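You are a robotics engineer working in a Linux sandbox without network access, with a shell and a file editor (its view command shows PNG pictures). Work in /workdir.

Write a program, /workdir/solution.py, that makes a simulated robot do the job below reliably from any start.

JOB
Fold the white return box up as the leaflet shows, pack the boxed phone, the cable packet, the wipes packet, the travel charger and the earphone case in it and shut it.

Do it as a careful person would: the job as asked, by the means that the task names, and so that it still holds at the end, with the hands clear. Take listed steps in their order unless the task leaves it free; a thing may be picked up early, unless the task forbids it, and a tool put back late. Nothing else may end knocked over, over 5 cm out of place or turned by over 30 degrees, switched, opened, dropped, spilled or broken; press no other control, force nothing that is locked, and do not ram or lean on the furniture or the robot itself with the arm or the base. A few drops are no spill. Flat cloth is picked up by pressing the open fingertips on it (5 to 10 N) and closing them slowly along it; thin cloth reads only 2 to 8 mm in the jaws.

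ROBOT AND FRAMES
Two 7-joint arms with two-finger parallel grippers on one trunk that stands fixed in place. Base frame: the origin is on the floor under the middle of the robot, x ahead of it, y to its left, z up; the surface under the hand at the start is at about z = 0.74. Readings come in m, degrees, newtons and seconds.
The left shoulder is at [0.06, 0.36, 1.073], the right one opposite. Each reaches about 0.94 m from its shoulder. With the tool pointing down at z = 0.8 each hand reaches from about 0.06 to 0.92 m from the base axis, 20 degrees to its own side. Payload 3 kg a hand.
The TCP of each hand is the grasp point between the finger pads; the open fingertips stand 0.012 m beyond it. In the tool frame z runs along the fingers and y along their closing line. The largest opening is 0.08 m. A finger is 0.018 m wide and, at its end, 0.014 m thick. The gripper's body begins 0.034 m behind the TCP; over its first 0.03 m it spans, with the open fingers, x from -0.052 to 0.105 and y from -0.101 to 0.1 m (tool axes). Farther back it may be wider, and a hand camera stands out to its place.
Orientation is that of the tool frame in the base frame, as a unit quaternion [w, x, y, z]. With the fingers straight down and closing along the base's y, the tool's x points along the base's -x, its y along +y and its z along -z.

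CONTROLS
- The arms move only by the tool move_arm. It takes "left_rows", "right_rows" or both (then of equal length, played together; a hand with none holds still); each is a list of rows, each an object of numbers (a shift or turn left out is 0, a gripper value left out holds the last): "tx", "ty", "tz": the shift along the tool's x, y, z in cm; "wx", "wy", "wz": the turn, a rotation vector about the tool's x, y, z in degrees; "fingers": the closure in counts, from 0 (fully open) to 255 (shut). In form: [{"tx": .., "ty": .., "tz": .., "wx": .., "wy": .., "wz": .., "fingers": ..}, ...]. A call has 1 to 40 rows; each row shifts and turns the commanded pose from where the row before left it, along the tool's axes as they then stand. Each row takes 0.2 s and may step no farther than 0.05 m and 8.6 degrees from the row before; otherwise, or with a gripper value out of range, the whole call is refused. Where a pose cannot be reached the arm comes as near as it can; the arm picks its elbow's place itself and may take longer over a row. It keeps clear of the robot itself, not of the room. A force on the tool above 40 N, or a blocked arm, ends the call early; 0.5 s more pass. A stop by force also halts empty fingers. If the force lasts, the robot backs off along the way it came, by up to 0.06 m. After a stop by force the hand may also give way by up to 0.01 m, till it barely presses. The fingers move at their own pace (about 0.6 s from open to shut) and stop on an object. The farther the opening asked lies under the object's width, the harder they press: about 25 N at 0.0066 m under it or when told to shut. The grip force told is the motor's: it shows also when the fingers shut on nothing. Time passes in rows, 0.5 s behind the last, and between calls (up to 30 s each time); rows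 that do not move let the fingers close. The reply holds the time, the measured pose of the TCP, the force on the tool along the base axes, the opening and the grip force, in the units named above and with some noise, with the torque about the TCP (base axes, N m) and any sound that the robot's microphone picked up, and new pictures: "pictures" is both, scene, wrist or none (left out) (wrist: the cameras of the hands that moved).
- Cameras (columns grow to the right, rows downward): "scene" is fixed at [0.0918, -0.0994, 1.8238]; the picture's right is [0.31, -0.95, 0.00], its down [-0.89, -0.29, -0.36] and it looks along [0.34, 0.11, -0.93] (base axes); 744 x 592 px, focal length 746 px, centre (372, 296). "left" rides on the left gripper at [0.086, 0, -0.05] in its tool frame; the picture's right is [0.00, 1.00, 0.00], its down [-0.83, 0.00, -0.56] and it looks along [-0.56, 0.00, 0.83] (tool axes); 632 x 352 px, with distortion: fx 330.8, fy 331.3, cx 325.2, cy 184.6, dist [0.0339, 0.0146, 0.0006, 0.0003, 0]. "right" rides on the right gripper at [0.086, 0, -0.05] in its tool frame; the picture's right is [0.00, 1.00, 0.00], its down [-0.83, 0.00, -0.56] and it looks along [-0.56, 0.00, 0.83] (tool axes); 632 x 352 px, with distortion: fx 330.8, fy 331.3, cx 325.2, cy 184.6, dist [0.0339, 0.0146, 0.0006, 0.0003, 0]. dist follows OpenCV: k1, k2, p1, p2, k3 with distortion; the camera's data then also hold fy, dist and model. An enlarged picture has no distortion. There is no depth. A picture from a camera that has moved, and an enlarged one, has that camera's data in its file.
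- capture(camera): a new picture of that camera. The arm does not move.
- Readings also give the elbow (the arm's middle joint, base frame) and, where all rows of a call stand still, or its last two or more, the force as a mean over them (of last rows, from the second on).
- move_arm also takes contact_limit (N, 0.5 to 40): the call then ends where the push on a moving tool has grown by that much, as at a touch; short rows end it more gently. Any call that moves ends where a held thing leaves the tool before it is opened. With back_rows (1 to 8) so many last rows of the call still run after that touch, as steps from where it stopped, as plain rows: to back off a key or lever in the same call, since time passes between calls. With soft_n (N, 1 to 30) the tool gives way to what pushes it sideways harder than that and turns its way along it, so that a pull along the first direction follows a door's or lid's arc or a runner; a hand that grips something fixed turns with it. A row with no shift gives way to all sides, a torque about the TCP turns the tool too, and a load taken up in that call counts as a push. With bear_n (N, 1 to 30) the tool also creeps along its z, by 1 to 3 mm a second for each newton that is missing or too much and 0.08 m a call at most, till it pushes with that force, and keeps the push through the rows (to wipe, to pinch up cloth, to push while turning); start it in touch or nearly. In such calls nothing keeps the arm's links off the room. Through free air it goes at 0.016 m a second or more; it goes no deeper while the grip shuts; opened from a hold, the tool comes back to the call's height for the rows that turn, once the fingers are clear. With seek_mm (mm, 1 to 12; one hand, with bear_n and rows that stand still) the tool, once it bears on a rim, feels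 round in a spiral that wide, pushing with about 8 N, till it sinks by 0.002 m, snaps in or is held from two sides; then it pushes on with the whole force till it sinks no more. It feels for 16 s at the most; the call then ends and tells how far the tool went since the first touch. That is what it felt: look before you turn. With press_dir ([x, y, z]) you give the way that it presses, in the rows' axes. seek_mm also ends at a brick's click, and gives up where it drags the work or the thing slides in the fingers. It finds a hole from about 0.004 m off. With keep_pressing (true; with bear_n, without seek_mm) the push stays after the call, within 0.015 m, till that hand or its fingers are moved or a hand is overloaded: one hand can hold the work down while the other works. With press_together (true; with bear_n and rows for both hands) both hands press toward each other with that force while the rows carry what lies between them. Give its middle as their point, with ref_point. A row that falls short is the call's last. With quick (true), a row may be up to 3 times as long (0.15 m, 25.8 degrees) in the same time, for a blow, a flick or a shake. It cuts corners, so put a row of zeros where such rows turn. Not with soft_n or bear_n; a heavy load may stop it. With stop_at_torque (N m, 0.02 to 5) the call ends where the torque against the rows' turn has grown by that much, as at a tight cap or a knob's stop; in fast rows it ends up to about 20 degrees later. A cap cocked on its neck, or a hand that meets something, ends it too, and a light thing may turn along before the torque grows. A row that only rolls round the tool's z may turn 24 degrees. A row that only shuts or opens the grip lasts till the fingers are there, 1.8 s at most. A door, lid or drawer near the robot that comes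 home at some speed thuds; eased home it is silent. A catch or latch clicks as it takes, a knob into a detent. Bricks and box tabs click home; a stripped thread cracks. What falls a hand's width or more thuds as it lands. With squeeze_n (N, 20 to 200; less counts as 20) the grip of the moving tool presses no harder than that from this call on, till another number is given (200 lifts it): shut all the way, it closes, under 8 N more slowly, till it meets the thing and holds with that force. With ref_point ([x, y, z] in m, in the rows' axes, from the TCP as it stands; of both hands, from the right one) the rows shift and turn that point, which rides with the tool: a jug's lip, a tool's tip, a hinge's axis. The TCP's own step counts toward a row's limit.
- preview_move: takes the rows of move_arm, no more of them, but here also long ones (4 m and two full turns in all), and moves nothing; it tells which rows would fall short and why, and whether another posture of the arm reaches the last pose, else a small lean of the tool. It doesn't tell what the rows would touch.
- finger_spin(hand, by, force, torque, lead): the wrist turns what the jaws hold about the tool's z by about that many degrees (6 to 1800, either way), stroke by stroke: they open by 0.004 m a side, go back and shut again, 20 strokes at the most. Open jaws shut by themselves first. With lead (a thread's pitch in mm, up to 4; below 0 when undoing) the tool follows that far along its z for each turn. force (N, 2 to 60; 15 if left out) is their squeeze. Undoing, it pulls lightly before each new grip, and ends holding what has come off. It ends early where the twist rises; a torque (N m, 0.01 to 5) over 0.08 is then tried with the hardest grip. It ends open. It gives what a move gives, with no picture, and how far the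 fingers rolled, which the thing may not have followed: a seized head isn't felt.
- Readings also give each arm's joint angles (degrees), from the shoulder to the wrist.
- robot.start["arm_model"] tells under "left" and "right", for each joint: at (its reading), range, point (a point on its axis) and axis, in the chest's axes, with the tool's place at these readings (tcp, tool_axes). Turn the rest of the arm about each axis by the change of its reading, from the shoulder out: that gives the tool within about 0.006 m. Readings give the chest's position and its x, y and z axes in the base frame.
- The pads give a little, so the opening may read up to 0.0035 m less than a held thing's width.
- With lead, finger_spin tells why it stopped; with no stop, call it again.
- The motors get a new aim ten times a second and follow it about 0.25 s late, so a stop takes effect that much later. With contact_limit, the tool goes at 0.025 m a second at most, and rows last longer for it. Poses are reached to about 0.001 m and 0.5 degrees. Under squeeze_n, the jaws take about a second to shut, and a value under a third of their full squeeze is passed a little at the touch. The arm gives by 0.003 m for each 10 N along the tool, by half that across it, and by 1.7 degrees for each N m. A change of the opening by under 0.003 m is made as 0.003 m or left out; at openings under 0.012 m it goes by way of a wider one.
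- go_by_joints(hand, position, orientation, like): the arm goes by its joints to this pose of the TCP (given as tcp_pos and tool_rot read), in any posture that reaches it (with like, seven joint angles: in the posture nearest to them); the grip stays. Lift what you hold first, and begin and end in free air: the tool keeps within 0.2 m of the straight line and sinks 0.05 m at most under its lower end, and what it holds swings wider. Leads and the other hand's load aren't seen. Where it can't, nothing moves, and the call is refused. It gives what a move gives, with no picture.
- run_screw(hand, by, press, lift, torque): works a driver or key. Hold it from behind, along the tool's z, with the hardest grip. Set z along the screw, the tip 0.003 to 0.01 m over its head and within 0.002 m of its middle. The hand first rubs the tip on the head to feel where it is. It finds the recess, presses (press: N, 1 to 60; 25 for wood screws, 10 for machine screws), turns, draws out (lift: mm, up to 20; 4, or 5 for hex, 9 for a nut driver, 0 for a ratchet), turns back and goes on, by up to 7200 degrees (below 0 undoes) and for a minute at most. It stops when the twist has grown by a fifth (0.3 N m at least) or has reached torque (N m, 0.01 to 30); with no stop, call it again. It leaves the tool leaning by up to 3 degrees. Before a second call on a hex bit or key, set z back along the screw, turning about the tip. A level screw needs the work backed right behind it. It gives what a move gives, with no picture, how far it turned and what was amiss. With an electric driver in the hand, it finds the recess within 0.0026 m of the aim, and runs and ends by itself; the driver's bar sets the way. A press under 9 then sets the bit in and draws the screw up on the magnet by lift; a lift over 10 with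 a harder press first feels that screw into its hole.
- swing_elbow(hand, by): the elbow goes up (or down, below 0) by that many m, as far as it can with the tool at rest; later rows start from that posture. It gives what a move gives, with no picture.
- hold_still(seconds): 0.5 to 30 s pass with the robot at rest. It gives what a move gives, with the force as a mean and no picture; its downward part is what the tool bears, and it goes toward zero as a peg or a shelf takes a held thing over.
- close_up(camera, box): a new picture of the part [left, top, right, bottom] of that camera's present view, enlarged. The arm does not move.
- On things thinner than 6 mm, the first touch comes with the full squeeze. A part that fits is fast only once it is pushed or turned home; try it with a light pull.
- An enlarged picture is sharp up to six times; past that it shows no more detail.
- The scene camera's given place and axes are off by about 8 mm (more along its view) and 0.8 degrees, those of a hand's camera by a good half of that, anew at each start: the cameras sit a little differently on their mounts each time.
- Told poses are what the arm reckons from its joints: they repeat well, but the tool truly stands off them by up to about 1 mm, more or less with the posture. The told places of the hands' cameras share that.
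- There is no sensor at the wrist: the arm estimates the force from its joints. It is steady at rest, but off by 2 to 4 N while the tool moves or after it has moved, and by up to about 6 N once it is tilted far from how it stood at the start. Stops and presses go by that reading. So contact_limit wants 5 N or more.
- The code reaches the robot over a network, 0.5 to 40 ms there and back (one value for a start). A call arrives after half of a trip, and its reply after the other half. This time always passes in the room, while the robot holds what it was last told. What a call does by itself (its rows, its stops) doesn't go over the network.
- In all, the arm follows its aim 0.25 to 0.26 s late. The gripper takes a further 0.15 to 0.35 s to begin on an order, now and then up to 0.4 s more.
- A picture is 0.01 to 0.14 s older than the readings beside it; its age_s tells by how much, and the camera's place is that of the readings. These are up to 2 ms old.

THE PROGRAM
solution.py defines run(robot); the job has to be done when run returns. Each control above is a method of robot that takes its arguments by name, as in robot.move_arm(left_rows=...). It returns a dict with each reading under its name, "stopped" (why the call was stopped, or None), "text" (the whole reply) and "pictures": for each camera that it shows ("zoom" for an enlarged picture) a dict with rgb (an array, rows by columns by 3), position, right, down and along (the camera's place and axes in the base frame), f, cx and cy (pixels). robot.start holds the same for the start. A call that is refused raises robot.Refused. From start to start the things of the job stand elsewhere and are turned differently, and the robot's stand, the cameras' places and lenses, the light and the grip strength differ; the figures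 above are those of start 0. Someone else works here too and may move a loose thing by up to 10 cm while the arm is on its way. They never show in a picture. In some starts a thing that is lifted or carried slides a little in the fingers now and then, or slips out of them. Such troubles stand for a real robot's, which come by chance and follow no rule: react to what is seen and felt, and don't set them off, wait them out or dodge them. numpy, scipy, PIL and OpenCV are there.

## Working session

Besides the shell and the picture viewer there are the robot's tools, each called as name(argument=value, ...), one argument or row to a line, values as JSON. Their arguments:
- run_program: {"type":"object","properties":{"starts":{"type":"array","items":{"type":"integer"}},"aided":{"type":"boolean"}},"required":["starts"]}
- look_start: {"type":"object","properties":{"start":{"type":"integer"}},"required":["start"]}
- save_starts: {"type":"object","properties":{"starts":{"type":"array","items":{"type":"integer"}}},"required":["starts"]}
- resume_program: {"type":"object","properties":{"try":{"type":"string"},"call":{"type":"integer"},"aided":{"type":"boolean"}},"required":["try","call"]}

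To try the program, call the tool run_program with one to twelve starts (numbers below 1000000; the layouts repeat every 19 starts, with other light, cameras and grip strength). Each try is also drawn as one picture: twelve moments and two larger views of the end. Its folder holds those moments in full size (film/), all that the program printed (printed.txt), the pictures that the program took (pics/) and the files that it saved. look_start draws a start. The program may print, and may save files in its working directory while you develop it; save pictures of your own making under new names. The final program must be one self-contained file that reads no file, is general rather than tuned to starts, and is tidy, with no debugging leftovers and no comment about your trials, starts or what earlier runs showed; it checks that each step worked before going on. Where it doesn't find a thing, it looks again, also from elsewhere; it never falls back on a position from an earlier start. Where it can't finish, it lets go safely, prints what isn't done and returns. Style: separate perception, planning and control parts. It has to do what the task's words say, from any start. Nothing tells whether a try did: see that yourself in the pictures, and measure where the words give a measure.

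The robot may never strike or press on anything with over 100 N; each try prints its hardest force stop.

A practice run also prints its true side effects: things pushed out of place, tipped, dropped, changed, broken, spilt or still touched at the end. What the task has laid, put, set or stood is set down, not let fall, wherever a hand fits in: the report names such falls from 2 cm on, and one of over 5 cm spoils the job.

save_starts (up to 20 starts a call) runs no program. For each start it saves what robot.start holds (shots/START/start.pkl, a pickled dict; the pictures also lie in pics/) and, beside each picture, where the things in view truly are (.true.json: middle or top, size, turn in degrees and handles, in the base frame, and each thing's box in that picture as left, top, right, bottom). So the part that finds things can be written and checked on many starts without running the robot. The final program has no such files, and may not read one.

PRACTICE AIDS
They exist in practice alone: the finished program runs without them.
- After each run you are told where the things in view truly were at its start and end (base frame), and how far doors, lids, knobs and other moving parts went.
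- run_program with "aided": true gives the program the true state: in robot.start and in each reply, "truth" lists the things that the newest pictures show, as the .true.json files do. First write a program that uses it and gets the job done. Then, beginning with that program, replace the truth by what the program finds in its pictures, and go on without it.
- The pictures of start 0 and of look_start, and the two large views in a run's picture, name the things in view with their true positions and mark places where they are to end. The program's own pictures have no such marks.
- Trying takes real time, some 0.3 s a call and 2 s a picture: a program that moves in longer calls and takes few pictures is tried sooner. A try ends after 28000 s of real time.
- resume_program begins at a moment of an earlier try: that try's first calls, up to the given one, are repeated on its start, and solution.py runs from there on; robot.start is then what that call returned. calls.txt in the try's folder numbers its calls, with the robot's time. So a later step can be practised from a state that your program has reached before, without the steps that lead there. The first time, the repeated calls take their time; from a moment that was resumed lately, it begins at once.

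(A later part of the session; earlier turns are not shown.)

```bash
cd /workdir/dev; cat src/0_head.py src/1_models.py
```

```text
"""Fold the white return box as its leaflet shows, pack five things in it and shut it.

Lengths are in metres and angles in degrees. The box frame has its origin on the table under the
middle of the box's floor, x across the box, y toward the lid and z up.
"""
import itertools
from collections import namedtuple

import cv2
import numpy as np
from scipy.optimize import least_squares
from scipy.spatial.transform import Rotation

# ======================================================================================
# Geometry
# ======================================================================================

MM = 0.001
X, Y, UP = np.eye(3)
TABLE_Z = 0.74
HANDS = ('left', 'right')
SIDE = {'left': 1, 'right': -1}
OTHER = {'left': 'right', 'right': 'left'}


class Failed(Exception):
    """A step did not work."""


def vec(*values):
    return np.array(values, float)


def unit(v):
    return np.asarray(v, float) / np.linalg.norm(v)


def cos_sin(angle):
    return np.cos(np.radians(angle)), np.sin(np.radians(angle))


def wrap(angle, period=360):
    return (angle + period / 2) % period - period / 2


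def ramp(value, low, high):
    """0 up to `low`, 1 from `high` on, and linear between."""
    return float(np.clip((value - low) / (high - low), 0, 1))


def turn(axis, angle):
    """Matrix of a turn about a unit axis."""
    x, y, z = axis
    k = np.array([[0, -z, y], [z, 0, -x], [-y, x, 0]])
    c, s = cos_sin(angle)
    return np.eye(3) + s * k + (1 - c) * k @ k


def from_rotvec(v):
    return Rotation.from_rotvec(np.radians(v)).as_matrix()


def to_rotvec(matrix):
    return np.degrees(Rotation.from_matrix(matrix).as_rotvec())


def edge_normals(polygon):
    """Outward unit normals of the edges of a convex polygon, each from a corner to the next."""
    along = np.roll(polygon, -1, 0) - polygon
    normals = np.column_stack([along[:, 1], -along[:, 0]]) / np.linalg.norm(along, axis=1)[:, None]
    return normals * np.sign(((polygon - polygon.mean(0)) * normals).sum(1))[:, None]


def outside(points, polygon):
    """About how far points lie outside a convex polygon in the xy plane; below 0 inside."""
    normals = edge_normals(polygon[:, :2])
    return (points[..., :2] @ normals.T - (polygon[:, :2] * normals).sum(1)).max(-1)


def polygon_gap(a, b):
    """About how far two convex polygons in the xy plane lie apart; below 0 where they overlap."""
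    def one_way(p, q):
        normals = edge_normals(p[:, :2])
        return ((q[:, :2] @ normals.T).min(0) - (p[:, :2] * normals).sum(1)).max()
    return max(one_way(a, b), one_way(b, a))


def rectangle(x0, x1, y0, y1):
    return np.array([[x0, y0, 0], [x1, y0, 0], [x1, y1, 0], [x0, y1, 0]], float)


class Frame(namedtuple('Frame', 'x y yaw')):
    """A place and heading on the table."""

    @property
    def origin(self):
        return vec(self.x, self.y, TABLE_Z)

    @property
    def axes(self):
        return turn(UP, self.yaw)

    def to_base(self, points):
        return np.asarray(points) @ self.axes.T + self.origin

    def from_base(self, points):
        return (np.asarray(points) - self.origin) @ self.axes


# ======================================================================================
# Models: the box and the things to pack
# ======================================================================================

BOARD = 3 * MM
Panel = namedtuple('Panel', 'parent hinge out outline')


def blank_panels():
    """The panels of the flat blank. Each folds up about a hinge that lies across its `out`."""
    def panel(parent, hinge, out, outline):
        return Panel(parent, vec(*hinge, 1.5) * MM, out, np.array(outline, float) * MM)

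    def strip(parent, y0, y1, w0, w1):
        return panel(parent, (0, y0), Y * np.sign(y1 - y0), [(-w0, y0), (w0, y0), (w1, y1), (-w1, y1)])

    panels = {'floor': strip(None, -81.5, 81.5, 101.5, 101.5),
              'front': strip('floor', -81.5, -134.5, 103.5, 103.5),
              'top': strip('front', -134.5, -141, 99.5, 99.5),
              'inner': strip('top', -141, -192.5, 99, 96),
              'back': strip('floor', 81.5, 134.5, 102, 102),
              'lid': strip('back', 134.5, 288, 98, 98),
              'flap': strip('lid', 288, 332.5, 92.5, 80.5)}
    side = np.array([(101.5, -79), (154.5, -79), (154.5, 79), (101.5, 79)])
    ear = np.array([(105.5, 78), (153, 78), (153, 118), (143, 138), (105.5, 138)])
    wing = np.array([(97, 141), (106, 142.5), (114, 148), (122, 155.5), (132, 170.5), (142.5, 189),
                     (142.5, 263.5), (97, 281)])
    for k in (1, -1):
        panels['side', k] = panel('floor', (k * 101.5, 0), k * X, side * (k, 1))
        panels['wing', k] = panel('lid', (k * 97, 0), k * X, wing * (k, 1))
        for end in (1, -1):
            panels['ear', k, end] = panel(('side', k), (0, end * 78), end * Y, ear * (k, end))
    return panels


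def rim_samples(panels, spacing=5 * MM):
    """Points along the panels' cut edges and hinges: panel, place, outward way, and the hinge if on one."""
    samples = {}
    for name, panel in panels.items():
        points, normals, hinges = [], [], []
        meeting = [n for n, p in panels.items() if p.parent == name] + ([name] if panel.parent else [])
        corners = panel.outline
        for a, b, normal in zip(corners, np.roll(corners, -1, 0), edge_normals(corners)):
            count = max(1, int(np.linalg.norm(b - a) / spacing))
            on = [n for n in meeting if all(abs((vec(*c, 0) - panels[n].hinge) @ panels[n].out) < 2 * MM
                                            for c in (a, b))]
            for share in (np.arange(count) + 0.5) / count:
                point = a + (b - a) * share
                on_tab = name == 'inner' and normal[1] < -0.9 and 0.039 < abs(point[0]) < 0.073
                points.append((*(point + normal * 3 * MM * on_tab), BOARD / 2))
                normals.append((*normal, 0))
                hinges.append(on[0] if on else None)
        samples[name] = np.array(points), np.array(normals), hinges
    return samples


PANELS = blank_panels()
RIMS = rim_samples(PANELS)


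def family(*names):
    """These panels and all that hang on them."""
    found = set(names)
    for name, panel in PANELS.items():
        if panel.parent in found:
            found.add(name)
    return found


class Box(namedtuple('Box', 'frame folds')):
    """The box's place and its fold angles by panel; 'tip' is how far the tray rears up about its back hinge."""

    def fold(self, name):
        return self.folds.get(name, 0.0)

    def moved(self, frame):
        return Box(frame, self.folds)

    def folded(self, folds):
        return Box(self.frame, {**self.folds, **folds})

    def placements(self):
        """For each panel the turn and shift that take it from the flat blank to the base frame."""
        placed = {}
        for name, panel in PANELS.items():
            if panel.parent is None:
                axes, origin = self.frame.axes, self.frame.origin
                hinge, bend = PANELS['back'].hinge, turn(X, -self.fold('tip'))
            else:
                axes, origin = placed[panel.parent]
                angle = self.fold(name) + (self.fold('tip') if name == 'back' else 0)
                hinge, bend = panel.hinge, turn(np.cross(panel.out, UP), angle)
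            placed[name] = axes @ bend, origin + axes @ (hinge - bend @ hinge)
        return placed

    def points(self, panels=PANELS):
        """Points on these panels and along their rims, in the base frame."""
        placed = self.placements()
        rims = {name: RIMS[name][0] for name in panels}
        return np.concatenate([np.vstack([rim, *np.linspace(rim[::3], rim.mean(0), 4)[1:3]]) @ placed[name][0].T
                               + placed[name][1] for name, rim in rims.items()])


class Thing(namedtuple('Thing', 'size corner edge tests')):
    """A block with rounded corners and edges, and tests for its warmth, green and light against the table's."""

    def footprint(self, frame, margin=0.0):
        length, width = self.size[:2] / 2 + margin
        return frame.to_base(rectangle(-length, length, -width, width))

    def points(self, frame):
        """Points along the rim of its top, in the base frame."""
        corners = self.footprint(frame) + UP * self.size[2]
        return np.linspace(corners, np.roll(corners, 1, 0), 16).reshape(-1, 3)

    def core(self):
        """Points round its middle whose hull, grown by the edge radius, is its shape."""
        arc = np.column_stack([*cos_sin(np.linspace(0, 90, 5)), np.zeros(5)]) * (self.corner - self.edge)
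        octant = arc + self.size / 2 - vec(self.corner, self.corner, self.edge)
        return np.concatenate([octant * k for k in itertools.product((-1, 1), repeat=3)])


def black(limit):
    """A test for black; the lower the limit, the less shadow passes it."""
    return lambda warm, green, light: (light + 1.5 * warm < limit) & (light < 0) & (warm > -0.9) & (np.abs(green) < 0.25)


THINGS = {
    'wipes packet': Thing(vec(55, 40, 18) * MM, MM, MM, [lambda warm, green, light: (green > 0.28) & (warm < 0)]),
    'earphone case': Thing(vec(54, 42, 22) * MM, 13 * MM, 5 * MM,
                           [lambda warm, green, light: (green < -0.15) & (warm > -0.65) & (light > -0.8)]),
    'travel charger': Thing(vec(46, 34, 22) * MM, 2 * MM, 2 * MM, [black(limit) for limit in (-0.7, -0.9, -1.2)]),
    'cable packet': Thing(vec(80, 34, 20) * MM, MM, MM, [lambda warm, green, light: (warm > 0.5) & (green > 0.05)]),
    'boxed phone': Thing(vec(132, 58, 17) * MM, MM, MM, [lambda warm, green, light: (warm < -0.8) & (np.abs(green) < 0.3)])}
BOARD_WARMTH = -0.44
LEAFLET_WIDTH, LEAFLET_HEIGHT, LEAFLET_DEPTH = 0.42, 0.27, 0.125


class Room(namedtuple('Room', 'near right left leaflet')):
    """The bare table's near, right and left bounds (a wall stands on the right) and the leaflet's foot."""

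    def inset(self, points):
        """How far points lie within the bare table."""
        return np.min([points[..., 0] - self.near, points[..., 1] - self.right, self.left - points[..., 1]], 0)

    def bears(self, place):
        """Whether a thing may lie there."""
        return self.inset(place) > -0.02 and self.leaflet_gap(place) > 0

    def leaflet_gap(self, points):
        """About how far points lie from the leaflet, which stands like a tent."""
        x, y, z = np.moveaxis(self.leaflet.from_base(points), -1, 0)
        slope = (np.abs(x - LEAFLET_DEPTH) - LEAFLET_DEPTH) * LEAFLET_HEIGHT + z * LEAFLET_DEPTH
        gaps = np.array([slope / np.hypot(LEAFLET_HEIGHT, LEAFLET_DEPTH), np.abs(y) - LEAFLET_WIDTH / 2])
        beside = np.where(gaps.min(0) > 0, np.hypot(*gaps), gaps.max(0))
        return np.maximum(beside, z - LEAFLET_HEIGHT)
```

```bash
cd /workdir/dev; cat src/4_plan.py
```

```text
# ======================================================================================
# Planning: ways for the arms
# ======================================================================================

EASY, TIGHT = -0.0015, -0.012  # the margin that counts as room enough, and the least that the arms may move with
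OUTLOOKS = [(0.45, 0.33, 1.15, 0), (0.36, 0.25, 1.2, 10), (0.33, 0.3, 1.1, 0), (0.42, 0.2, 1.25, 0)]


def outlook(hand, number=0):
    """A pose high over the hand's own side of the table, to look from and to wait in."""
    x, y, z, lean = OUTLOOKS[number]
    return Pose(vec(x, SIDE[hand] * y, z), tool(-X, X, lean), OPEN)


def heading(hand, axes):
    """Tool axes as a turn about the vertical, within the range that the hand's wrist covers, and the rest."""
    across = np.cross(axes[:, 2], -UP)
    upright = from_rotvec(across / max(np.linalg.norm(across), 1e-9) * np.degrees(np.arccos(min(1, -axes[2, 2])))) @ axes
    middle = 180 - 80 * SIDE[hand]
    angle = middle + wrap(np.degrees(np.arctan2(upright[1, 0], upright[0, 0])) - middle)
    return angle, turn(UP, -angle) @ axes


def interpolate(hand, start, poses, step=0.04):
    """The way through these poses in steps that each make one row."""
    rows = []
    for pose in poses:
        end = Pose(*(old if new is None else new for old, new in zip(start[:2], pose)), pose.opening)
        (first, rest), (last, new_rest) = heading(hand, start.axes), heading(hand, end.axes)
        tilt = to_rotvec(rest.T @ new_rest)
        count = max(np.linalg.norm(end.position - start.position) / step, np.hypot(np.linalg.norm(tilt), last - first) / 8)
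        for share in np.linspace(0, 1, max(1, int(np.ceil(count - 1e-6))) + 1)[1:]:
            rows.append(Pose(start.position + (end.position - start.position) * share,
                             turn(UP, first + (last - first) * share) @ rest @ from_rotvec(tilt * share), end.opening))
        start = end
    return rows


def clear_height(place, obstacles, radius=0.15, under=0.055):
    """How high the TCP must be at a place for the hand, and all that hangs `under` it within `radius`, to be clear."""
    distance = np.linalg.norm(obstacles[:, :2] - place[:2], axis=1)
    return max(obstacles[distance < radius, 2].max(initial=TABLE_Z + 0.005) + under,
               obstacles[distance < 0.125, 2].max(initial=TABLE_Z) - 0.02)


def from_above(poses, obstacles):
    """These poses with the way down to the first and the way up from the last."""
    first, last = (pose.at_height(max(clear_height(pose.position, obstacles), pose.position[2]))
                   for pose in (poses[0], Pose(poses[-1].position)))
    return [first, *poses, last]


def joint_steps(postures, step):
    """The way through these postures, with no joint turning farther than `step` at a time."""
    return [Posture(a.hand, joints) for a, b in zip(postures, postures[1:])
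            for joints in np.linspace(a.joints, b.joints, 2 + int(np.abs(b.joints - a.joints).max() / step))[1:]]


class Planner:
    """Finds postures and ways that keep the arms off the table, the wall, the leaflet, each other and given points.

    Each comes with its margin: the room to spare, which is below 0 where there is less than is wanted.
    """

    def __init__(self, room, points=np.zeros((0, 3))):
        self.room, self.points = room, points

    def clearance(self, posture, other):
        balls = posture.balls()
        gaps = np.linalg.norm(balls[:, None] - other.balls(), axis=2) - BALL_RADII[:, None] - BALL_RADII
        return min((gaps - np.where(np.outer(BALL_LINKS == 6, BALL_LINKS == 6), 0.01, 0.024)).min(),
                   (balls[:, 1] - BALL_RADII).min() - self.room.right - 0.008,
                   (balls[:, 2] - BALL_RADII).min() - TABLE_Z - 0.005,
                   (self.room.leaflet_gap(balls) - BALL_RADII).min(),
                   (np.linalg.norm(self.points[:, None] - balls, axis=2) - BALL_RADII).min(initial=1) - 0.012)

    def follow(self, posture, rows, other, enough):
        """The least margin on the way through these rows, down to `enough`; a joint's degree counts as 1.5 mm."""
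        least = np.inf
        for row in rows:
            posture = posture.toward(row)
            if not posture:
                return -np.inf
            least = min(least, self.clearance(posture, other), (posture.play() - 8) * 1.5 * MM, (posture.ease() - 0.06) * 0.1)
            if least < enough:
                break
        return least

    def posture_for(self, hand, poses, other=None, twist=0):
        """The posture in which to begin these poses, as near `twist` as leaves room for them all, and its margin."""
        other = other or Posture.solve(OTHER[hand], outlook(OTHER[hand]))
        rows, best, score = poses[:1], (None, 2 * TIGHT), 2 * TIGHT
        for row in interpolate(hand, poses[0], poses, 0.02):
            if np.abs(row.position - rows[-1].position).max() > 0.008 or np.abs(row.axes - rows[-1].axes).max() > 0.05:
                rows.append(row)
        for posture in sorted(Posture.all_for(hand, poses[0]), key=lambda posture: abs(posture.twist - twist)):
            cost = abs(posture.twist - twist) * 0.03 * MM
            if score + cost >= 0:
                break
            margin = min(0, self.follow(posture, rows, other, score + cost))
            if margin - cost > score:
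                best, score = (posture, margin), margin - cost
        return best

    def room_for(self, hand, poses, other=None):
        return self.posture_for(hand, poses, other)[1]

    def trip(self, start, end, other, obstacles):
        """Postures for the empty hand to pass on the way from one to another, and the margin on that way."""
        def margin(posture):
            pose, balls = posture.pose(), posture.balls()
            near = obstacles[np.linalg.norm(obstacles - pose.position, axis=1) < 0.3]
            gaps = [pose.gap(near), (np.linalg.norm(near[::5, None] - balls, axis=2) - BALL_RADII).min()] if len(near) else []
            tips = pose.tip_corners()
            return min(self.clearance(posture, other), self.room.leaflet_gap(tips).min() - 0.01,
                       tips[:, 2].min() - TABLE_Z - 0.03, pose.position[0] - 0.25, min(gaps, default=1) - 0.02)

        def detours():
            yield []
            own = Y * SIDE[start.hand]
            for shift in (UP * 0.06, vec(-0.05, 0, 0.06), own * 0.08 + UP * 0.06, vec(-0.05, 0, 0.15), own * 0.2, own * 0.32):
                first, last = (posture.toward(posture.pose().shifted(shift)) for posture in (start, end))
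                yield from ([first], [last], [first, last])
            hub = Pose(vec(min(0.52, self.room.leaflet.x - 0.2), SIDE[start.hand] * 0.26, TABLE_Z + 0.25), end.pose().axes)
            for posture in sorted(Posture.all_for(start.hand, hub), key=lambda posture: abs(posture.twist))[:12:2]:
                yield from ([posture], [start.toward(start.pose().shifted(UP * 0.06)), posture])

        wanted, best = min(0, margin(start) - 2 * MM, margin(end) - 2 * MM), (None, -np.inf)
        for detour in detours():
            if all(posture and posture.play() > 2 for posture in detour):
                way = [start, *detour, end]
                least = min(map(margin, joint_steps(way, 5))) - wanted
                best = max(best, (way, least), key=lambda choice: choice[1])
                if least >= 0:
                    break
        return best


# ======================================================================================
# Planning: the folds, in the box frame
# ======================================================================================

BACK_HINGE = vec(0, 81.5, 1.5) * MM
WALL, LID = 53 * MM, 153.5 * MM


def way(angle):
    """The unit vector that rises from +y by this angle."""
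    return vec(0, *cos_sin(angle))


def touching(point, axes, edge=(0, 0), opening=None):
    """The pose that puts a spot of the fingertips, given by its tool x and y, on a point."""
    return Pose(point - axes @ vec(*edge, TIP), axes, opening)


def pressing(point, axes):
    """The pose that puts the lowest line of the open fingertips on a point."""
    corners = Pose(np.zeros(3), axes, OPEN).tip_corners()
    return Pose(point - corners[corners[:, 2] < corners[:, 2].min() + 1e-4].mean(0), axes, OPEN)


class Edge(namedtuple('Edge', 'hinge out width camera')):
    """A panel as a hand meets it: a point of its hinge, its way out and width, and where the camera faces."""

    def pad(self, reach, height, lean=2.5, opening=OPEN):
        """The pose with the end of the outer finger's pad that far from the hinge and that high."""
        axes = tool(self.camera, self.out, lean)
        side = np.sign(axes[:, 1] @ self.out)
        return touching(self.hinge + self.out * reach + UP * height, axes, (0, side * opening / 2), opening)

    def lift(self, slack, squeeze, table, top):
        """The arc that raises the panel by friction, pressing `squeeze` into its edge at first, and the way back."""
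        def arc(angle, press, low, lean=2.5):
            c, s = cos_sin(angle)
            return self.pad(slack + (self.width - press) * c, table + (self.width - press) * s - low, lean)

        angles = list(np.degrees(vec(0, 4, 8, 13, 18) * MM / self.width))
        angles += list(np.linspace(angles[-1], top, 6)[1:])
        up = [arc(a, squeeze * (1 - ramp(a, 20, 55)), (2.5 + 4 * ramp(a, 0, 45)) * MM, 2.5 + 12 * ramp(a, 15, 60))
              for a in angles]
        back = [arc(a, -gap * MM, 6 * MM) for a, gap in ((top - 12, 0), (top / 2, 3), (top / 3, 7))]
        return up + [STILL] * 5 + back

    def behind(self, angle):
        """Reach and height of a fingertip that pushes the panel to this angle from outside."""
        c, s = cos_sin(angle)
        if angle <= 90:
            return self.width * c + 1.5 * MM, max(self.width * s - 9.5 * MM, 3 * MM)
        arm = self.width - 11 * MM
        return arm * c + 1.5 * MM * s, 1.5 * MM + arm * s - 1.5 * MM * c

    def bend(self, angle):
        """The pose that pushes the panel to this angle with a pad, or with the fingers' side if they face that way."""
        reach, height = self.behind(angle)
        if self.camera @ self.out < 0.5:
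            return self.pad(reach, height, 0)
        return touching(self.hinge + self.out * reach + UP * height, tool(self.camera), (-HALF_FINGER, 0), 0.04)


class Hold(namedtuple('Hold', 'y z camera lean force twist watch')):
    """Where and how hard the open fingertips press the box down, and at which y the other hand watches.

    The hand leans toward its camera's side.
    """

    def pose(self, rise=0.0):
        """The pose at the spot; `rise` swings the spot up about the back hinge."""
        point = BACK_HINGE + turn(X, rise) @ (vec(0, self.y, self.z) - BACK_HINGE)
        return pressing(point, tool(self.camera, self.camera, self.lean))


ON_FLOOR = Hold(0, BOARD, Y, 25, 26, 55, -0.13)
ON_REAR_FLOOR = Hold(0.04, BOARD, Y, 25, 24, 55, -0.13)
ON_LID = Hold(0.165, BOARD, Y, 15, 25, 40, -0.13)
ON_LID_HINGE = Hold(0.139, BOARD, -Y, 25, 26, 55, 0.29)
ON_LID_ROOT = Hold(0.159, BOARD, -Y, 25, 26, 55, 0.29)
ON_WALL = Hold(-0.078, 0.057, -Y, 0, 28, 45, 0.16)
ON_WALL_LEANING = Hold(-0.08, 0.056, -Y, 35, 25, 30, 0.18)


def side_edge(k, y):
    return Edge(vec(k * 0.1015, y, 0), k * X, WALL, -Y)


def wing_edge(k, y):
    return Edge(vec(k * 0.097, y, 0), k * X, 0.0455, Y)


def flap_edge(camera):
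    return Edge(vec(0, 0.288, 0), Y, 0.045, camera)


def inner_edge(camera):
    return Edge(vec(0, -0.138, 0), -Y, 0.055, camera)


def ear_paths(k, end, start, cramped, top=153):
    """Fold an ear in with the inner finger while the outer one backs the side wall: way in, last pose, way out.

    Close to the robot, where the arm is `cramped`, the hand leans over the box at first.
    """
    opening, height, wall = 0.054, 0.02, 0.1025

    def contact(angle):
        c, s = cos_sin(angle)
        arm = 0.051 - 0.007 * ramp(angle, 0, 100)  # sliding toward the hinge keeps the ear's foot off the board
        return wall - arm * s + 1.5 * MM * c, 0.078 + arm * c + 1.5 * MM * s + HALF_FINGER

    def push(angle):
        x, y = contact(angle)
        axes = tool(end * Y, k * X, 11 * (1 - ramp(angle, 60, 100)))
        axes = turn(end * X, 12 * cramped * (1 - ramp(angle, 0, 40))) @ axes
        point = vec(k * (x + FINGER_THICKNESS * (1 - ramp(angle, 80, 100))), end * y, height)
        width = opening - 0.034 * (1 - ramp(angle, 0, 50))
        return touching(point, axes, (0, -np.sign(axes[0, 1] * k) * width / 2), width)

    x, y = contact(top)
    last = Pose(vec(k * (x + wall + MM) / 2, end * y, height + TIP), tool(end * Y), opening)
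    first = push(start).shifted(k * X * 0.008)
    way_in = [first.at_height(0.085), first] + [push(angle) for angle in np.linspace(start + 10, 115, 11)] + [last]
    way_out = [push(angle) for angle in np.linspace(115, 70, 4)] + [Pose(push(70).position + UP * 0.06, last.axes)]
    return way_in, last.opened(wall + MM - x), way_out


def front_paths(near):
    """Stand the lifted inner wall up and close in on it; then carry the front wall upright by it, and back a little."""
    edge = inner_edge(near)

    def stand(angle, opening=OPEN):
        c, s = cos_sin(angle)
        return edge.pad(edge.width * c + 1.5 * MM, max(edge.width * s - 0.017, 2 * MM), opening=opening)

    def carry(angle):
        c, s = cos_sin(angle)
        return Pose(vec(0, -0.0815 - 0.0575 * c, 0.055 * s + 0.036 + TIP), tool(near))

    way_in = [edge.pad(edge.width + 6 * MM, 2 * MM)] + [stand(angle) for angle in np.linspace(10, 85, 8)]
    way_in += [STILL] * 2 + [stand(85, opening) for opening in np.linspace(0.07, 0.02, 6)] + [carry(0).opened(0.012)]
    return way_in, [carry(angle) for angle in np.linspace(0, 88, 12)], [carry(75), carry(60)]


def roll_path(near):
    """Push the front wall upright and roll the inner wall over the ears, until both stand between the fingers."""
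    def finger(y, z, opening):
        return touching(vec(0, y - opening / 2, z), tool(near), opening=opening)

    def raised(angle, back=0.0):
        c, s = cos_sin(angle)
        return finger(-0.097 - 0.1115 * c - 1.5 * MM * s - back, max(0.1115 * s - 0.0145, 0.014), 0)

    def rolled(angle, wall, top, opening):
        _, y, z = (vec(0, -0.0815, 0.0015) + WALL * way(180 - wall) + 6.5 * MM * way(180 - wall - top)
                   + 1.5 * MM * way(180 - angle))
        c, s = cos_sin(angle)
        if angle <= 90:
            arm = 0.036 + 0.007 * angle / 90
            return finger(y + arm * s - FINGER_THICKNESS, z + arm * c, opening)
        arm = 0.0295 + 0.0115 * ramp(angle, 90, 140)
        return finger(y + arm * s, z + arm * c, opening)

    stations = [(15, 72, 10, 20), (30, 80, 10, 44), (45, 85, 10, 44), (60, 87, 10, 44), (70, 88, 15, 44),
                (80, 88, 15, 44), (90, 88, 15, 44), (100, 88, 20, 44), (110, 88, 25, 44), (120, 88, 30, 44),
                (130, 88, 40, 40), (140, 88, 50, 34), (150, 88, 60, 28), (165, 89, 70, 20)]
    path = [raised(35, 6 * MM).at_height(0.142), raised(35, 6 * MM)] + [raised(angle) for angle in np.linspace(35, 75, 5)]
    for i, (angle, wall, top, opening) in enumerate(stations):
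        path += [rolled(angle, wall, top, opening * MM)] + [STILL] * (2 if i in (3, 6, 9, 11, 13) else 0)
    return path + [finger(-0.0783, 0.016, 0)]


def reroll_path(near):
    """Bring the front wall back between the fingers, after it has sprung open with the inner wall rolled over."""
    edge, path = Edge(vec(0, -0.0815, 0), -Y, WALL, near), roll_path(near)
    first = edge.bend(35).shifted(-Y * 8 * MM)
    push = [edge.bend(angle) for angle in np.linspace(35, 88, 8)]
    reach_over = [edge.pad(3.5 * MM, z * MM, lean, opening * MM) for z, lean, opening in (
        (44, 16, 80), (45, 24, 68), (45, 24, 56), (45, 24, 46), (45, 24, 44), (45, 24, 44), (42, 12, 44), (40, 0, 42))]
    return [first.at_height(0.142), first] + push + reach_over + path[-8:]


def push_path(near, distance):
    """Push the tray away from the robot by its near side wall."""
    return [touching(near * (0.104 - by) + vec(0, 0.02, 0.018), tool(near), (-HALF_FINGER, 0), 0.06)
            for by in (-0.012, distance, distance - 0.012)]


def lid_point(back, lid, along):
    """The point of the lid's outer face that lies this far from its hinge, at these folds."""
    return BACK_HINGE + WALL * way(back) + along * way(back + lid) + 1.5 * MM * way(back + lid - 90)


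def stand_path(box, top):
    """Get the fingers' side under the lid's far end and swing it up about the back hinge, to this angle."""
    root = lid_point(box.fold('back'), box.fold('lid'), LID)
    slope = box.fold('back') + box.fold('lid') + box.fold('flap')
    upright = slope > 60  # an upright flap would catch behind the hand's body, unless the hand leans away from it
    end = (root if upright else root + 0.0445 * way(slope)) - BACK_HINGE
    radius, first = np.linalg.norm(end), np.degrees(np.arctan2(end[2], end[1]))

    def arc(angle, inward=0.0):
        lean = 12 + (22 if upright else 6) * (1 - ramp(angle, 30, 70))
        point = BACK_HINGE + (radius - inward) * way(angle)
        below = 0.013 + 0.009 * ramp(angle, 45, 75) if upright else 0.022 + 0.012 * ramp(angle, 12, 35)
        return touching(point - min(below, point[2] - 0.009) * way(90 - lean), tool(Y, Y, lean), (-HALF_FINGER, 0), 0.06)

    start = arc(first).shifted(Y * 0.018)
    rise = [arc(angle, 4 * MM * (1 - ramp(angle, 20, 50))) for angle in np.linspace(first + 3, top, 20)]
    return [start.at_height(start.position[2] + 0.08), start, arc(first), arc(first, 4 * MM)] + rise


def crease_path(folds):
    """Push the lid with the fingers' side through these pairs of back and lid folds."""
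    return [touching(lid_point(back, lid, 0.132), tool(Y, Y, 12), (-HALF_FINGER, 0)) for back, lid in folds]


def on_lid(near, back, lid, along, lean, inner=False):
    """The open hand astride the back wall, its leading fingertip on the lid by its outer or inner edge."""
    axes = tool(near, Y, lean)
    half = OPEN / 2 + (0 if inner else FINGER_THICKNESS)
    return touching(lid_point(back, lid, along), axes, (0, -np.sign(axes[1, 1]) * half), OPEN)


def caliper(near, lid):
    """One fingertip holds the lid at this fold while the other finger backs the back wall."""
    c, s = cos_sin(lid)
    return on_lid(near, 90, lid, (OPEN * cos_sin(97 - lid)[0] - 2 * MM + 1.5 * MM * c) / s, 97 - lid, inner=True)


def on_flap(lid, flap):
    """The front hand's fingertips against the flap's outer face."""
    root = BACK_HINGE + WALL * UP + LID * way(90 + lid)
    point = root + (0.032 - 0.005 * ramp(lid, 60, 75)) * way(90 + lid + flap) + 1.5 * MM * way(lid + flap)
    return touching(point, tool(-Y, -Y, 35), (-HALF_FINGER, 0), 0.06)


# ======================================================================================
# Planning: the work place, and where the things are taken and put
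# ======================================================================================

BLANK = np.array([(99, -196), (155, -138), (155, 138), (143, 264), (81, 333),
                  (-81, 333), (-143, 264), (-155, 138), (-155, -138), (-99, -196)]) @ np.eye(2, 3) * MM

# Where a thing goes: the jaws close over its length (0) or width (1), along the box's x or y, `offset` from its middle.
Slot = namedtuple('Slot', 'x y span closing offset')
SLOTS = {'wipes packet': Slot(-20 * MM, -37 * MM, 1, X, 0),
         'earphone case': Slot(-68.5 * MM, -15.5 * MM, 0, Y, 0),
         'travel charger': Slot(71 * MM, 21 * MM, 0, Y, 0),
         'cable packet': Slot(48.5 * MM, -25.5 * MM, 1, Y, -10 * MM),
         'boxed phone': Slot(-22 * MM, 43 * MM, 1, Y, 0)}
GRIP_HEIGHT = 8.5 * MM  # of the fingertips over a thing's foot
ATTITUDES = (0, 0), (15, 0), (30, 0), (30, 20), (30, -20), (35, 35), (35, -35)


def slot_frame(name, frame):
    """A packed thing's frame, for the box at `frame`; it may as well lie turned by 180 degrees."""
    slot = SLOTS[name]
    yaw = 90 * ((slot.closing @ Y > 0.5) == (slot.span == 0))
    return Frame(*frame.to_base(vec(slot.x, slot.y, 0))[:2], frame.yaw + yaw)


def work_frame(room, now, reach=0.255):
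    """Where to fold: square between the hands, with room for them to work within `reach` before the leaflet.

    The near panels' edges either lie well on the table or stand well over its edge.
    """
    yaw = 180 * round(now.yaw / 180)
    y = -0.035 * np.sign(cos_sin(yaw)[0])
    hand = vec(0, y, TABLE_Z + 0.045) + np.outer(np.linspace(-0.15, 0.15, 9), Y)
    xs = [x for x in np.arange(room.near + 0.168, 0.61, 0.003) if room.leaflet_gap(hand + X * (x + reach)).min() > 0.002]
    return Frame(min(xs, key=lambda x: abs(x - max(0.53, room.near + 0.185)), default=room.near + 0.134), y, yaw)


def wings_frame(room, now):
    """Where to fold the lid's wings: farther out, if the near one would be too close to the robot for the arm."""
    frame = work_frame(room, now)
    return frame if frame.x > 0.47 else work_frame(room, now, 0.212)


def frames_between(start, end, count):
    return [Frame(*values) for values in np.linspace(start, (end.x, end.y, start.yaw + wrap(end.yaw - start.yaw)), count)]


def cage(k, cameras, gap):
    """Shut fingers in two opposite inner corners of the flat blank, for the front hand and the lid hand."""
    poses = []
    for corner, out, camera in zip(((k * 0.099, -0.138), (-k * 0.098, 0.281)), ((k, -1), (-k, 1)), cameras):
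        axes = tool(camera)
        half = np.abs(axes @ vec(HALF_FINGER, FINGER_THICKNESS, 0))[:2]
        poses.append(touching(vec(*(corner + (half + gap) * out), MM), axes, opening=0))
    return poses


def cage_way(pose, frames):
    """A hand's way into its corner from where it can look, along with the blank, and out."""
    return ([pose.shifted(UP * 0.09).opened(OPEN).to_base(frames[0])] + [pose.to_base(frame) for frame in frames]
            + [pose.shifted(UP * 0.05).to_base(frames[-1])])


class Grip(namedtuple('Grip', 'hand pose width widest')):
    """How a hand holds a thing: its pose in the thing's frame, and the least and greatest width between the jaws."""

    def at(self, frame, height=0.0):
        return self.pose.to_base(frame).shifted(UP * height)


def grips(name, frame, hand, spans, offset=0.0, attitudes=((0, 0),), spare=0.024):
    """Grips on a thing that lies at `frame`, for pairs of a lean and a skew, with the jaws open by `spare` more than it.

    The hand leans to or from the shoulder, or from the wall. Jaws that stand askew turn the thing as they close.
    """
    size = THINGS[name].size
    home = unit(frame.from_base(SHOULDER * vec(1, -SIDE[hand], 1)) * vec(1, 1, 0))
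    for (lean, skew), span, k in itertools.product(attitudes, spans, (1, -1)):
        c, s = cos_sin(abs(skew))
        across, widest = turn(UP, skew) @ (Y, X)[span], (size[span] + 2 * HALF_FINGER * s) / c
        homeward = across * np.sign(across @ home)
        for toward in [homeward] if skew or not lean else [home, homeward, -home, Y @ frame.axes]:
            pose = Pose(across * offset, tool(k * across, toward, lean), min(OPEN, widest + spare))
            pose = pose.shifted(UP * ((3 * MM if lean else GRIP_HEIGHT) - pose.tip_corners()[:, 2].min()))
            if widest < OPEN - 0.015 and pose.opened(size[span] - 0.027).tip_corners()[:, 2].max() < size[2] - 4 * MM:
                yield Grip(hand, pose, size[span], widest)


def carry_path(way_points, grip, thing, obstacles):
    """Poses along a way that hold the thing as low as it and the hand safely clear the obstacles."""
    radius = np.linalg.norm(thing.size[:2]) / 2 + np.linalg.norm(grip.pose.position[:2]) + 0.015
    rows = interpolate(grip.hand, way_points[0], way_points, 0.025)
    heights = [clear_height(row.position, obstacles, radius, grip.pose.position[2] + 0.012) for row in rows]
    heights = [max(h - 0.025 * max(0, abs(i - j) - 1) for j, h in enumerate(heights)) for i in range(len(rows))]
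    return [row.at_height(height).opened(None) for row, height in zip(rows, heights)]


def carry_ways(room, box, grip, thing, start, end, obstacles):
    """Ways to carry a thing, straight or past a side of the box: the low and short ones first."""
    middle = interpolate(grip.hand, start, [end], 0.02)
    middle = middle[len(middle) // 2]
    corners = [box.frame.to_base(vec(k * 0.19, y, 0)) for k in (1, -1) for y in (0.08, 0.2)]
    routes = [[start, end]] + [[start, middle._replace(position=c), end] for c in corners if room.inset(c) > 0.04]
    paths = [carry_path(route, grip, thing, obstacles) for route in routes]
    return sorted(paths, key=lambda path: sum(pose.position[2] - TABLE_Z for pose in path[:-1])
                  + 10 * max(pose.position[2] for pose in path))


def parking_places(room, name, frame, zones):
    """Free places for a thing, clear of these polygons and unlike each other; the near and handy ones come first."""
    def cost(place):
        return (np.hypot(place.x - frame.x, place.y - frame.y) + abs(place.yaw - frame.yaw) / 1500
                + 2 * max(0, place.x - 0.66) + 2 * max(0, 0.42 - place.x) + 2 * max(0, room.right + 0.2 - place.y))

    yaws = [frame.yaw] + [frame.yaw + wrap(yaw - frame.yaw, 180) for yaw in (0, 90)]
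    grid = itertools.product(np.arange(room.near, 0.8, 0.015), np.arange(room.right + 0.13, room.left, 0.015), yaws)
    given = []
    for place in sorted((Frame(*values) for values in grid), key=cost):
        corners = THINGS[name].footprint(place)
        if (room.inset(corners).min() > 0.015 and room.leaflet_gap(corners).min() > 0.06
                and all(polygon_gap(corners, zone) > 0.042 for zone in zones)
                and all(np.hypot(p.x - place.x, p.y - place.y) > 0.05 or p.yaw != place.yaw for p in given)):
            given.append(place)
            yield place
```

```bash
cd /workdir/dev; cat src/6_work.py
```

```text
# ======================================================================================
# Control: skills that all steps share
# ======================================================================================

class Worker:
    """Keeps what is known of the table, and looks, travels and holds the box down."""

    def __init__(self, robot):
        self.arms = Arms(robot)
        self.eyes = Eyes(self.arms)
        self.room = self.planner = self.box = self.held = None
        self.things, self.packed = {}, []
        self.fallen = {}  # the things that have left the fingers unasked, with the levels at which they lie
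        self.expected = {}  # the folds that are being worked on, with the angles that they should get

    @property
    def front_hand(self):
        return 'left' if abs(wrap(self.box.frame.yaw)) > 90 else 'right'

    @property
    def lid_hand(self):
        return OTHER[self.front_hand]

    @property
    def near(self):
        """The box's x or -x, whichever points toward the robot."""
        return X * SIDE[self.front_hand]

    def insist(self, what, action, done=None, tries=3):
        """Do the action until it goes through and, if there is a test for that, until it is done."""
        for _ in range(tries):
            if done and done():
                return
            try:
                action()
                if not done:
                    return
            except Failed as failure:
                print('Trouble %s: %s.' % (what, failure))
                self.let_go()
        if not (done and done()):
            raise Failed('no success in %s' % what)

    # ---- moving ----

    def in_base(self, poses):
        return [pose.to_base(self.box.frame) for pose in poses]

    def go(self, hand, poses, **options):
        """Move through poses given in the box frame."""
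        self.arms.move({hand: self.in_base(poses)}, **options)

    def here(self, hand):
        return self.arms.pose(hand).from_base(self.box.frame)

    def felt(self, hand):
        return self.arms.force(hand) @ self.box.frame.axes

    def floor_under(self, frame):
        """How high a thing at this frame lies over the table."""
        x, y, _ = self.box.frame.from_base(frame.origin)
        return BOARD if abs(x) < 0.1 and abs(y) < 0.08 else 0.0

    def level(self, name):
        return self.fallen.get(name, self.floor_under(self.things[name]))

    def obstacles(self, apart=None):
        """Points on the box and on the things, but for one."""
        things = [THINGS[name].points(frame) + UP * self.level(name) for name, frame in self.things.items() if name != apart]
        folding = [self.box.folded(self.expected).points(family(*self.expected))] if self.expected else []
        return np.concatenate([self.box.points(set(PANELS) - {'floor'}), *folding, *things])

    def rise(self, hand):
        """Take the hand straight up until it is clear of what is near."""
        aim, now = self.arms.aims[hand], self.arms.pose(hand)
        height = clear_height(now.position, self.obstacles())
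        if aim.position[2] < height - 5 * MM:
            self.arms.move({hand: [Pose(now.position + UP * 2 * MM), Pose(now.position).at_height(height)]})

    def travel(self, hand, poses, twist=0):
        """Go through free air to above the first of these poses, into a posture that suits them all."""
        obstacles, other = self.obstacles(), self.arms.posture(OTHER[hand])
        poses = from_above(poses, obstacles)
        posture, margin = self.planner.posture_for(hand, poses, other, twist)
        if margin < TIGHT:
            raise Failed('the %s arm has no room there' % hand)
        self.rise(hand)
        way, margin = self.planner.trip(self.arms.posture(hand), posture, other, obstacles)
        if margin < TIGHT:
            raise Failed('the %s arm finds no way there' % hand)
        self.arms.swing(way, poses[0])

    def approach(self, hand, poses, twist=30):
        """Travel to above the first of these poses in the box frame."""
        self.travel(hand, self.in_base([pose for pose in poses if pose.position is not None]), twist)

    def visit(self, hand, pose, twist=0):
        """Travel to a pose in free air, unless the hand is there."""
        now = self.arms.pose(hand)
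        if np.linalg.norm(now.position - pose.position) > 0.012 or np.abs(now.axes - pose.axes).max() > 0.05:
            self.travel(hand, [pose], twist)

    def retire(self, hand, number=0):
        self.visit(hand, outlook(hand, number))

    def watch(self, hand, spot=None):
        """Go to where the hand's camera sees the box from the hand's own side, or a raised lid from the near side."""
        spot, box = spot or self.held, self.box.folded(self.expected)
        slope = box.fold('back') + box.fold('lid')
        place, camera = (-0.13 * Y, -Y) if hand == self.front_hand else ((spot.watch if spot else 0.2) * Y, Y)
        if hand == self.lid_hand and slope > 12:
            place, camera = (spot.watch if spot else 0.18) * Y + 0.04 * self.near, self.near
        height = max(0.16, self.obstacles()[:, 2].max() - TABLE_Z + 0.06)
        self.visit(hand, Pose(place + UP * height, tool(camera), OPEN).to_base(self.box.frame), 30)

    def let_go(self):
        """Open both hands and take them up, clear of everything."""
        self.forget_hold()
        for hand in HANDS:
            opening = self.arms.pose(hand).opening
            self.arms.attempt({hand: [STILL.opened(min(OPEN, opening + 0.012))]})
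            self.rise(hand)

    # ---- looking ----

    def sight_nearby(self, view, name):
        """A sighting of a thing not far from where it was, or None."""
        frame = self.things[name]
        return sight_thing(view, name, lambda place: np.linalg.norm(place - frame.origin) < 0.16 and self.room.bears(place),
                           self.floor_under(frame), name in self.fallen)

    def note(self, name, seen):
        before = self.things.get(name, seen.frame)
        self.things[name] = seen.frame._replace(yaw=before.yaw + wrap(seen.frame.yaw - before.yaw, 180))
        if name in self.fallen:
            self.fallen[name] = seen.level

    def notice(self, view):
        """Note where the things on the table lie, as far as this view shows them whole."""
        for name in self.things:
            if name not in self.packed:
                seen = self.sight_nearby(view, name)
                if seen and seen.whole > 0.9:
                    self.note(name, seen)

    def look(self, *hands):
        """Find the box anew from where these hands are, and if need be from other places."""
        guess = self.box.folded(self.expected)
        springy = ['back', 'lid'] * ('back' in guess.folds and not guess.fold('tip'))
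        angles = {name: (self.box.fold(name), guess.fold(name)) for name in [*self.expected, *springy]}
        spans = {name: (min(pair) - 10, max(pair) + 12) for name, pair in angles.items()}
        views, start = [self.eyes.view(hand) for hand in hands], self.here(hands[0]).opened(OPEN)
        for shift in (self.near * 0.07 + UP * 0.06, -self.near * 0.06 + UP * 0.06, UP * 0.16, None):
            found = locate_box(views, guess, spans)
            if found:
                self.box, self.expected = found, {}
                return self.notice(views[0])
            other = self.arms.posture(OTHER[hands[0]])
            if shift is not None and self.planner.room_for(hands[0], self.in_base([start.shifted(shift)]), other) >= EASY:
                self.approach(hands[0], [start.shifted(shift)])
                views.append(self.eyes.view(hands[0]))
        raise Failed('the box is not in sight')

    def inspect(self, spot=None):
        """Look at the box with both hands, each from its own side."""
        self.release()
        middle = self.box.frame.to_base(0.03 * Y)
        for hand in sorted(HANDS, key=lambda hand: SIDE[hand] * (self.arms.pose(hand).position - middle)[1]):
            self.watch(hand, spot if spot and hand != self.holder(spot) else None)
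        self.look(self.lid_hand, self.front_hand)

    # ---- holding the box down ----

    def holder(self, spot):
        return self.lid_hand if spot.camera[1] > 0 else self.front_hand

    def hold(self, spot):
        """Press the box down with one hand, watched by the other, which is returned."""
        def stayed():
            self.look(worker)
            return np.linalg.norm(self.box.frame.origin - frame.origin) < 8 * MM

        hand = self.holder(spot)
        worker = OTHER[hand]
        for _ in range(3):
            if self.held is not spot:
                self.inspect(spot)
                frame = self.box.frame
                self.approach(hand, [spot.pose()], spot.twist)
                if stayed():
                    self.press(hand, spot)
                    if not stayed():
                        self.release()
            if self.held is spot:
                return worker
        raise Failed('the box does not stay under the hand')

    def press(self, hand, spot):
        pose = spot.pose()
        rise = self.box.fold('back') + 10 if spot is ON_LID_ROOT else 0
        way_down = [spot.pose(angle).shifted(UP * 0.012) for angle in np.linspace(rise, 0, 1 + int(rise / 8))]
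        self.go(hand, [way_down[0].at_height(self.here(hand).position[2]), way_down[0].shifted(UP * 0.03)])
        self.go(hand, way_down + [pose.shifted(UP * 5 * MM)], contact_limit=12)
        self.go(hand, [pose.shifted(UP * MM)])
        before = self.felt(hand)
        pose = pose.shifted(-UP * 6 * MM)
        self.go(hand, [pose], step=3.5 * MM)
        push = self.felt(hand) - before
        deeper = np.clip((spot.force - push[2]) / max(push[2], 8) * 6 * MM, -3 * MM, 7 * MM)
        self.go(hand, [pose.shifted(vec(*push[:2] / 4000, -deeper))], step=3 * MM)
        if (self.felt(hand) - before)[2] < spot.force / 2:
            raise Failed('the hand does not bear on the box')
        self.held = spot
        if spot is ON_LID_ROOT and 'back' in self.box.folds:
            self.box = self.box.folded({'tip': self.box.fold('back') + 1, 'back': 0, 'lid': 1})

    def forget_hold(self):
        """Once the hand is off, a tray that has reared up drops back and raises the lid instead."""
        self.held = None
        if self.box.fold('tip'):
            self.box = self.box.folded({'back': self.box.fold('tip'), 'lid': 8, 'tip': 0})

    def release(self):
        """Take the holding hand off the box and back to its own side."""
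        if self.held:
            spot, lid_was_down = self.held, self.box.fold('tip')
            self.forget_hold()
            if lid_was_down:
                self.watch(self.lid_hand, spot)
            self.watch(self.holder(spot))
```

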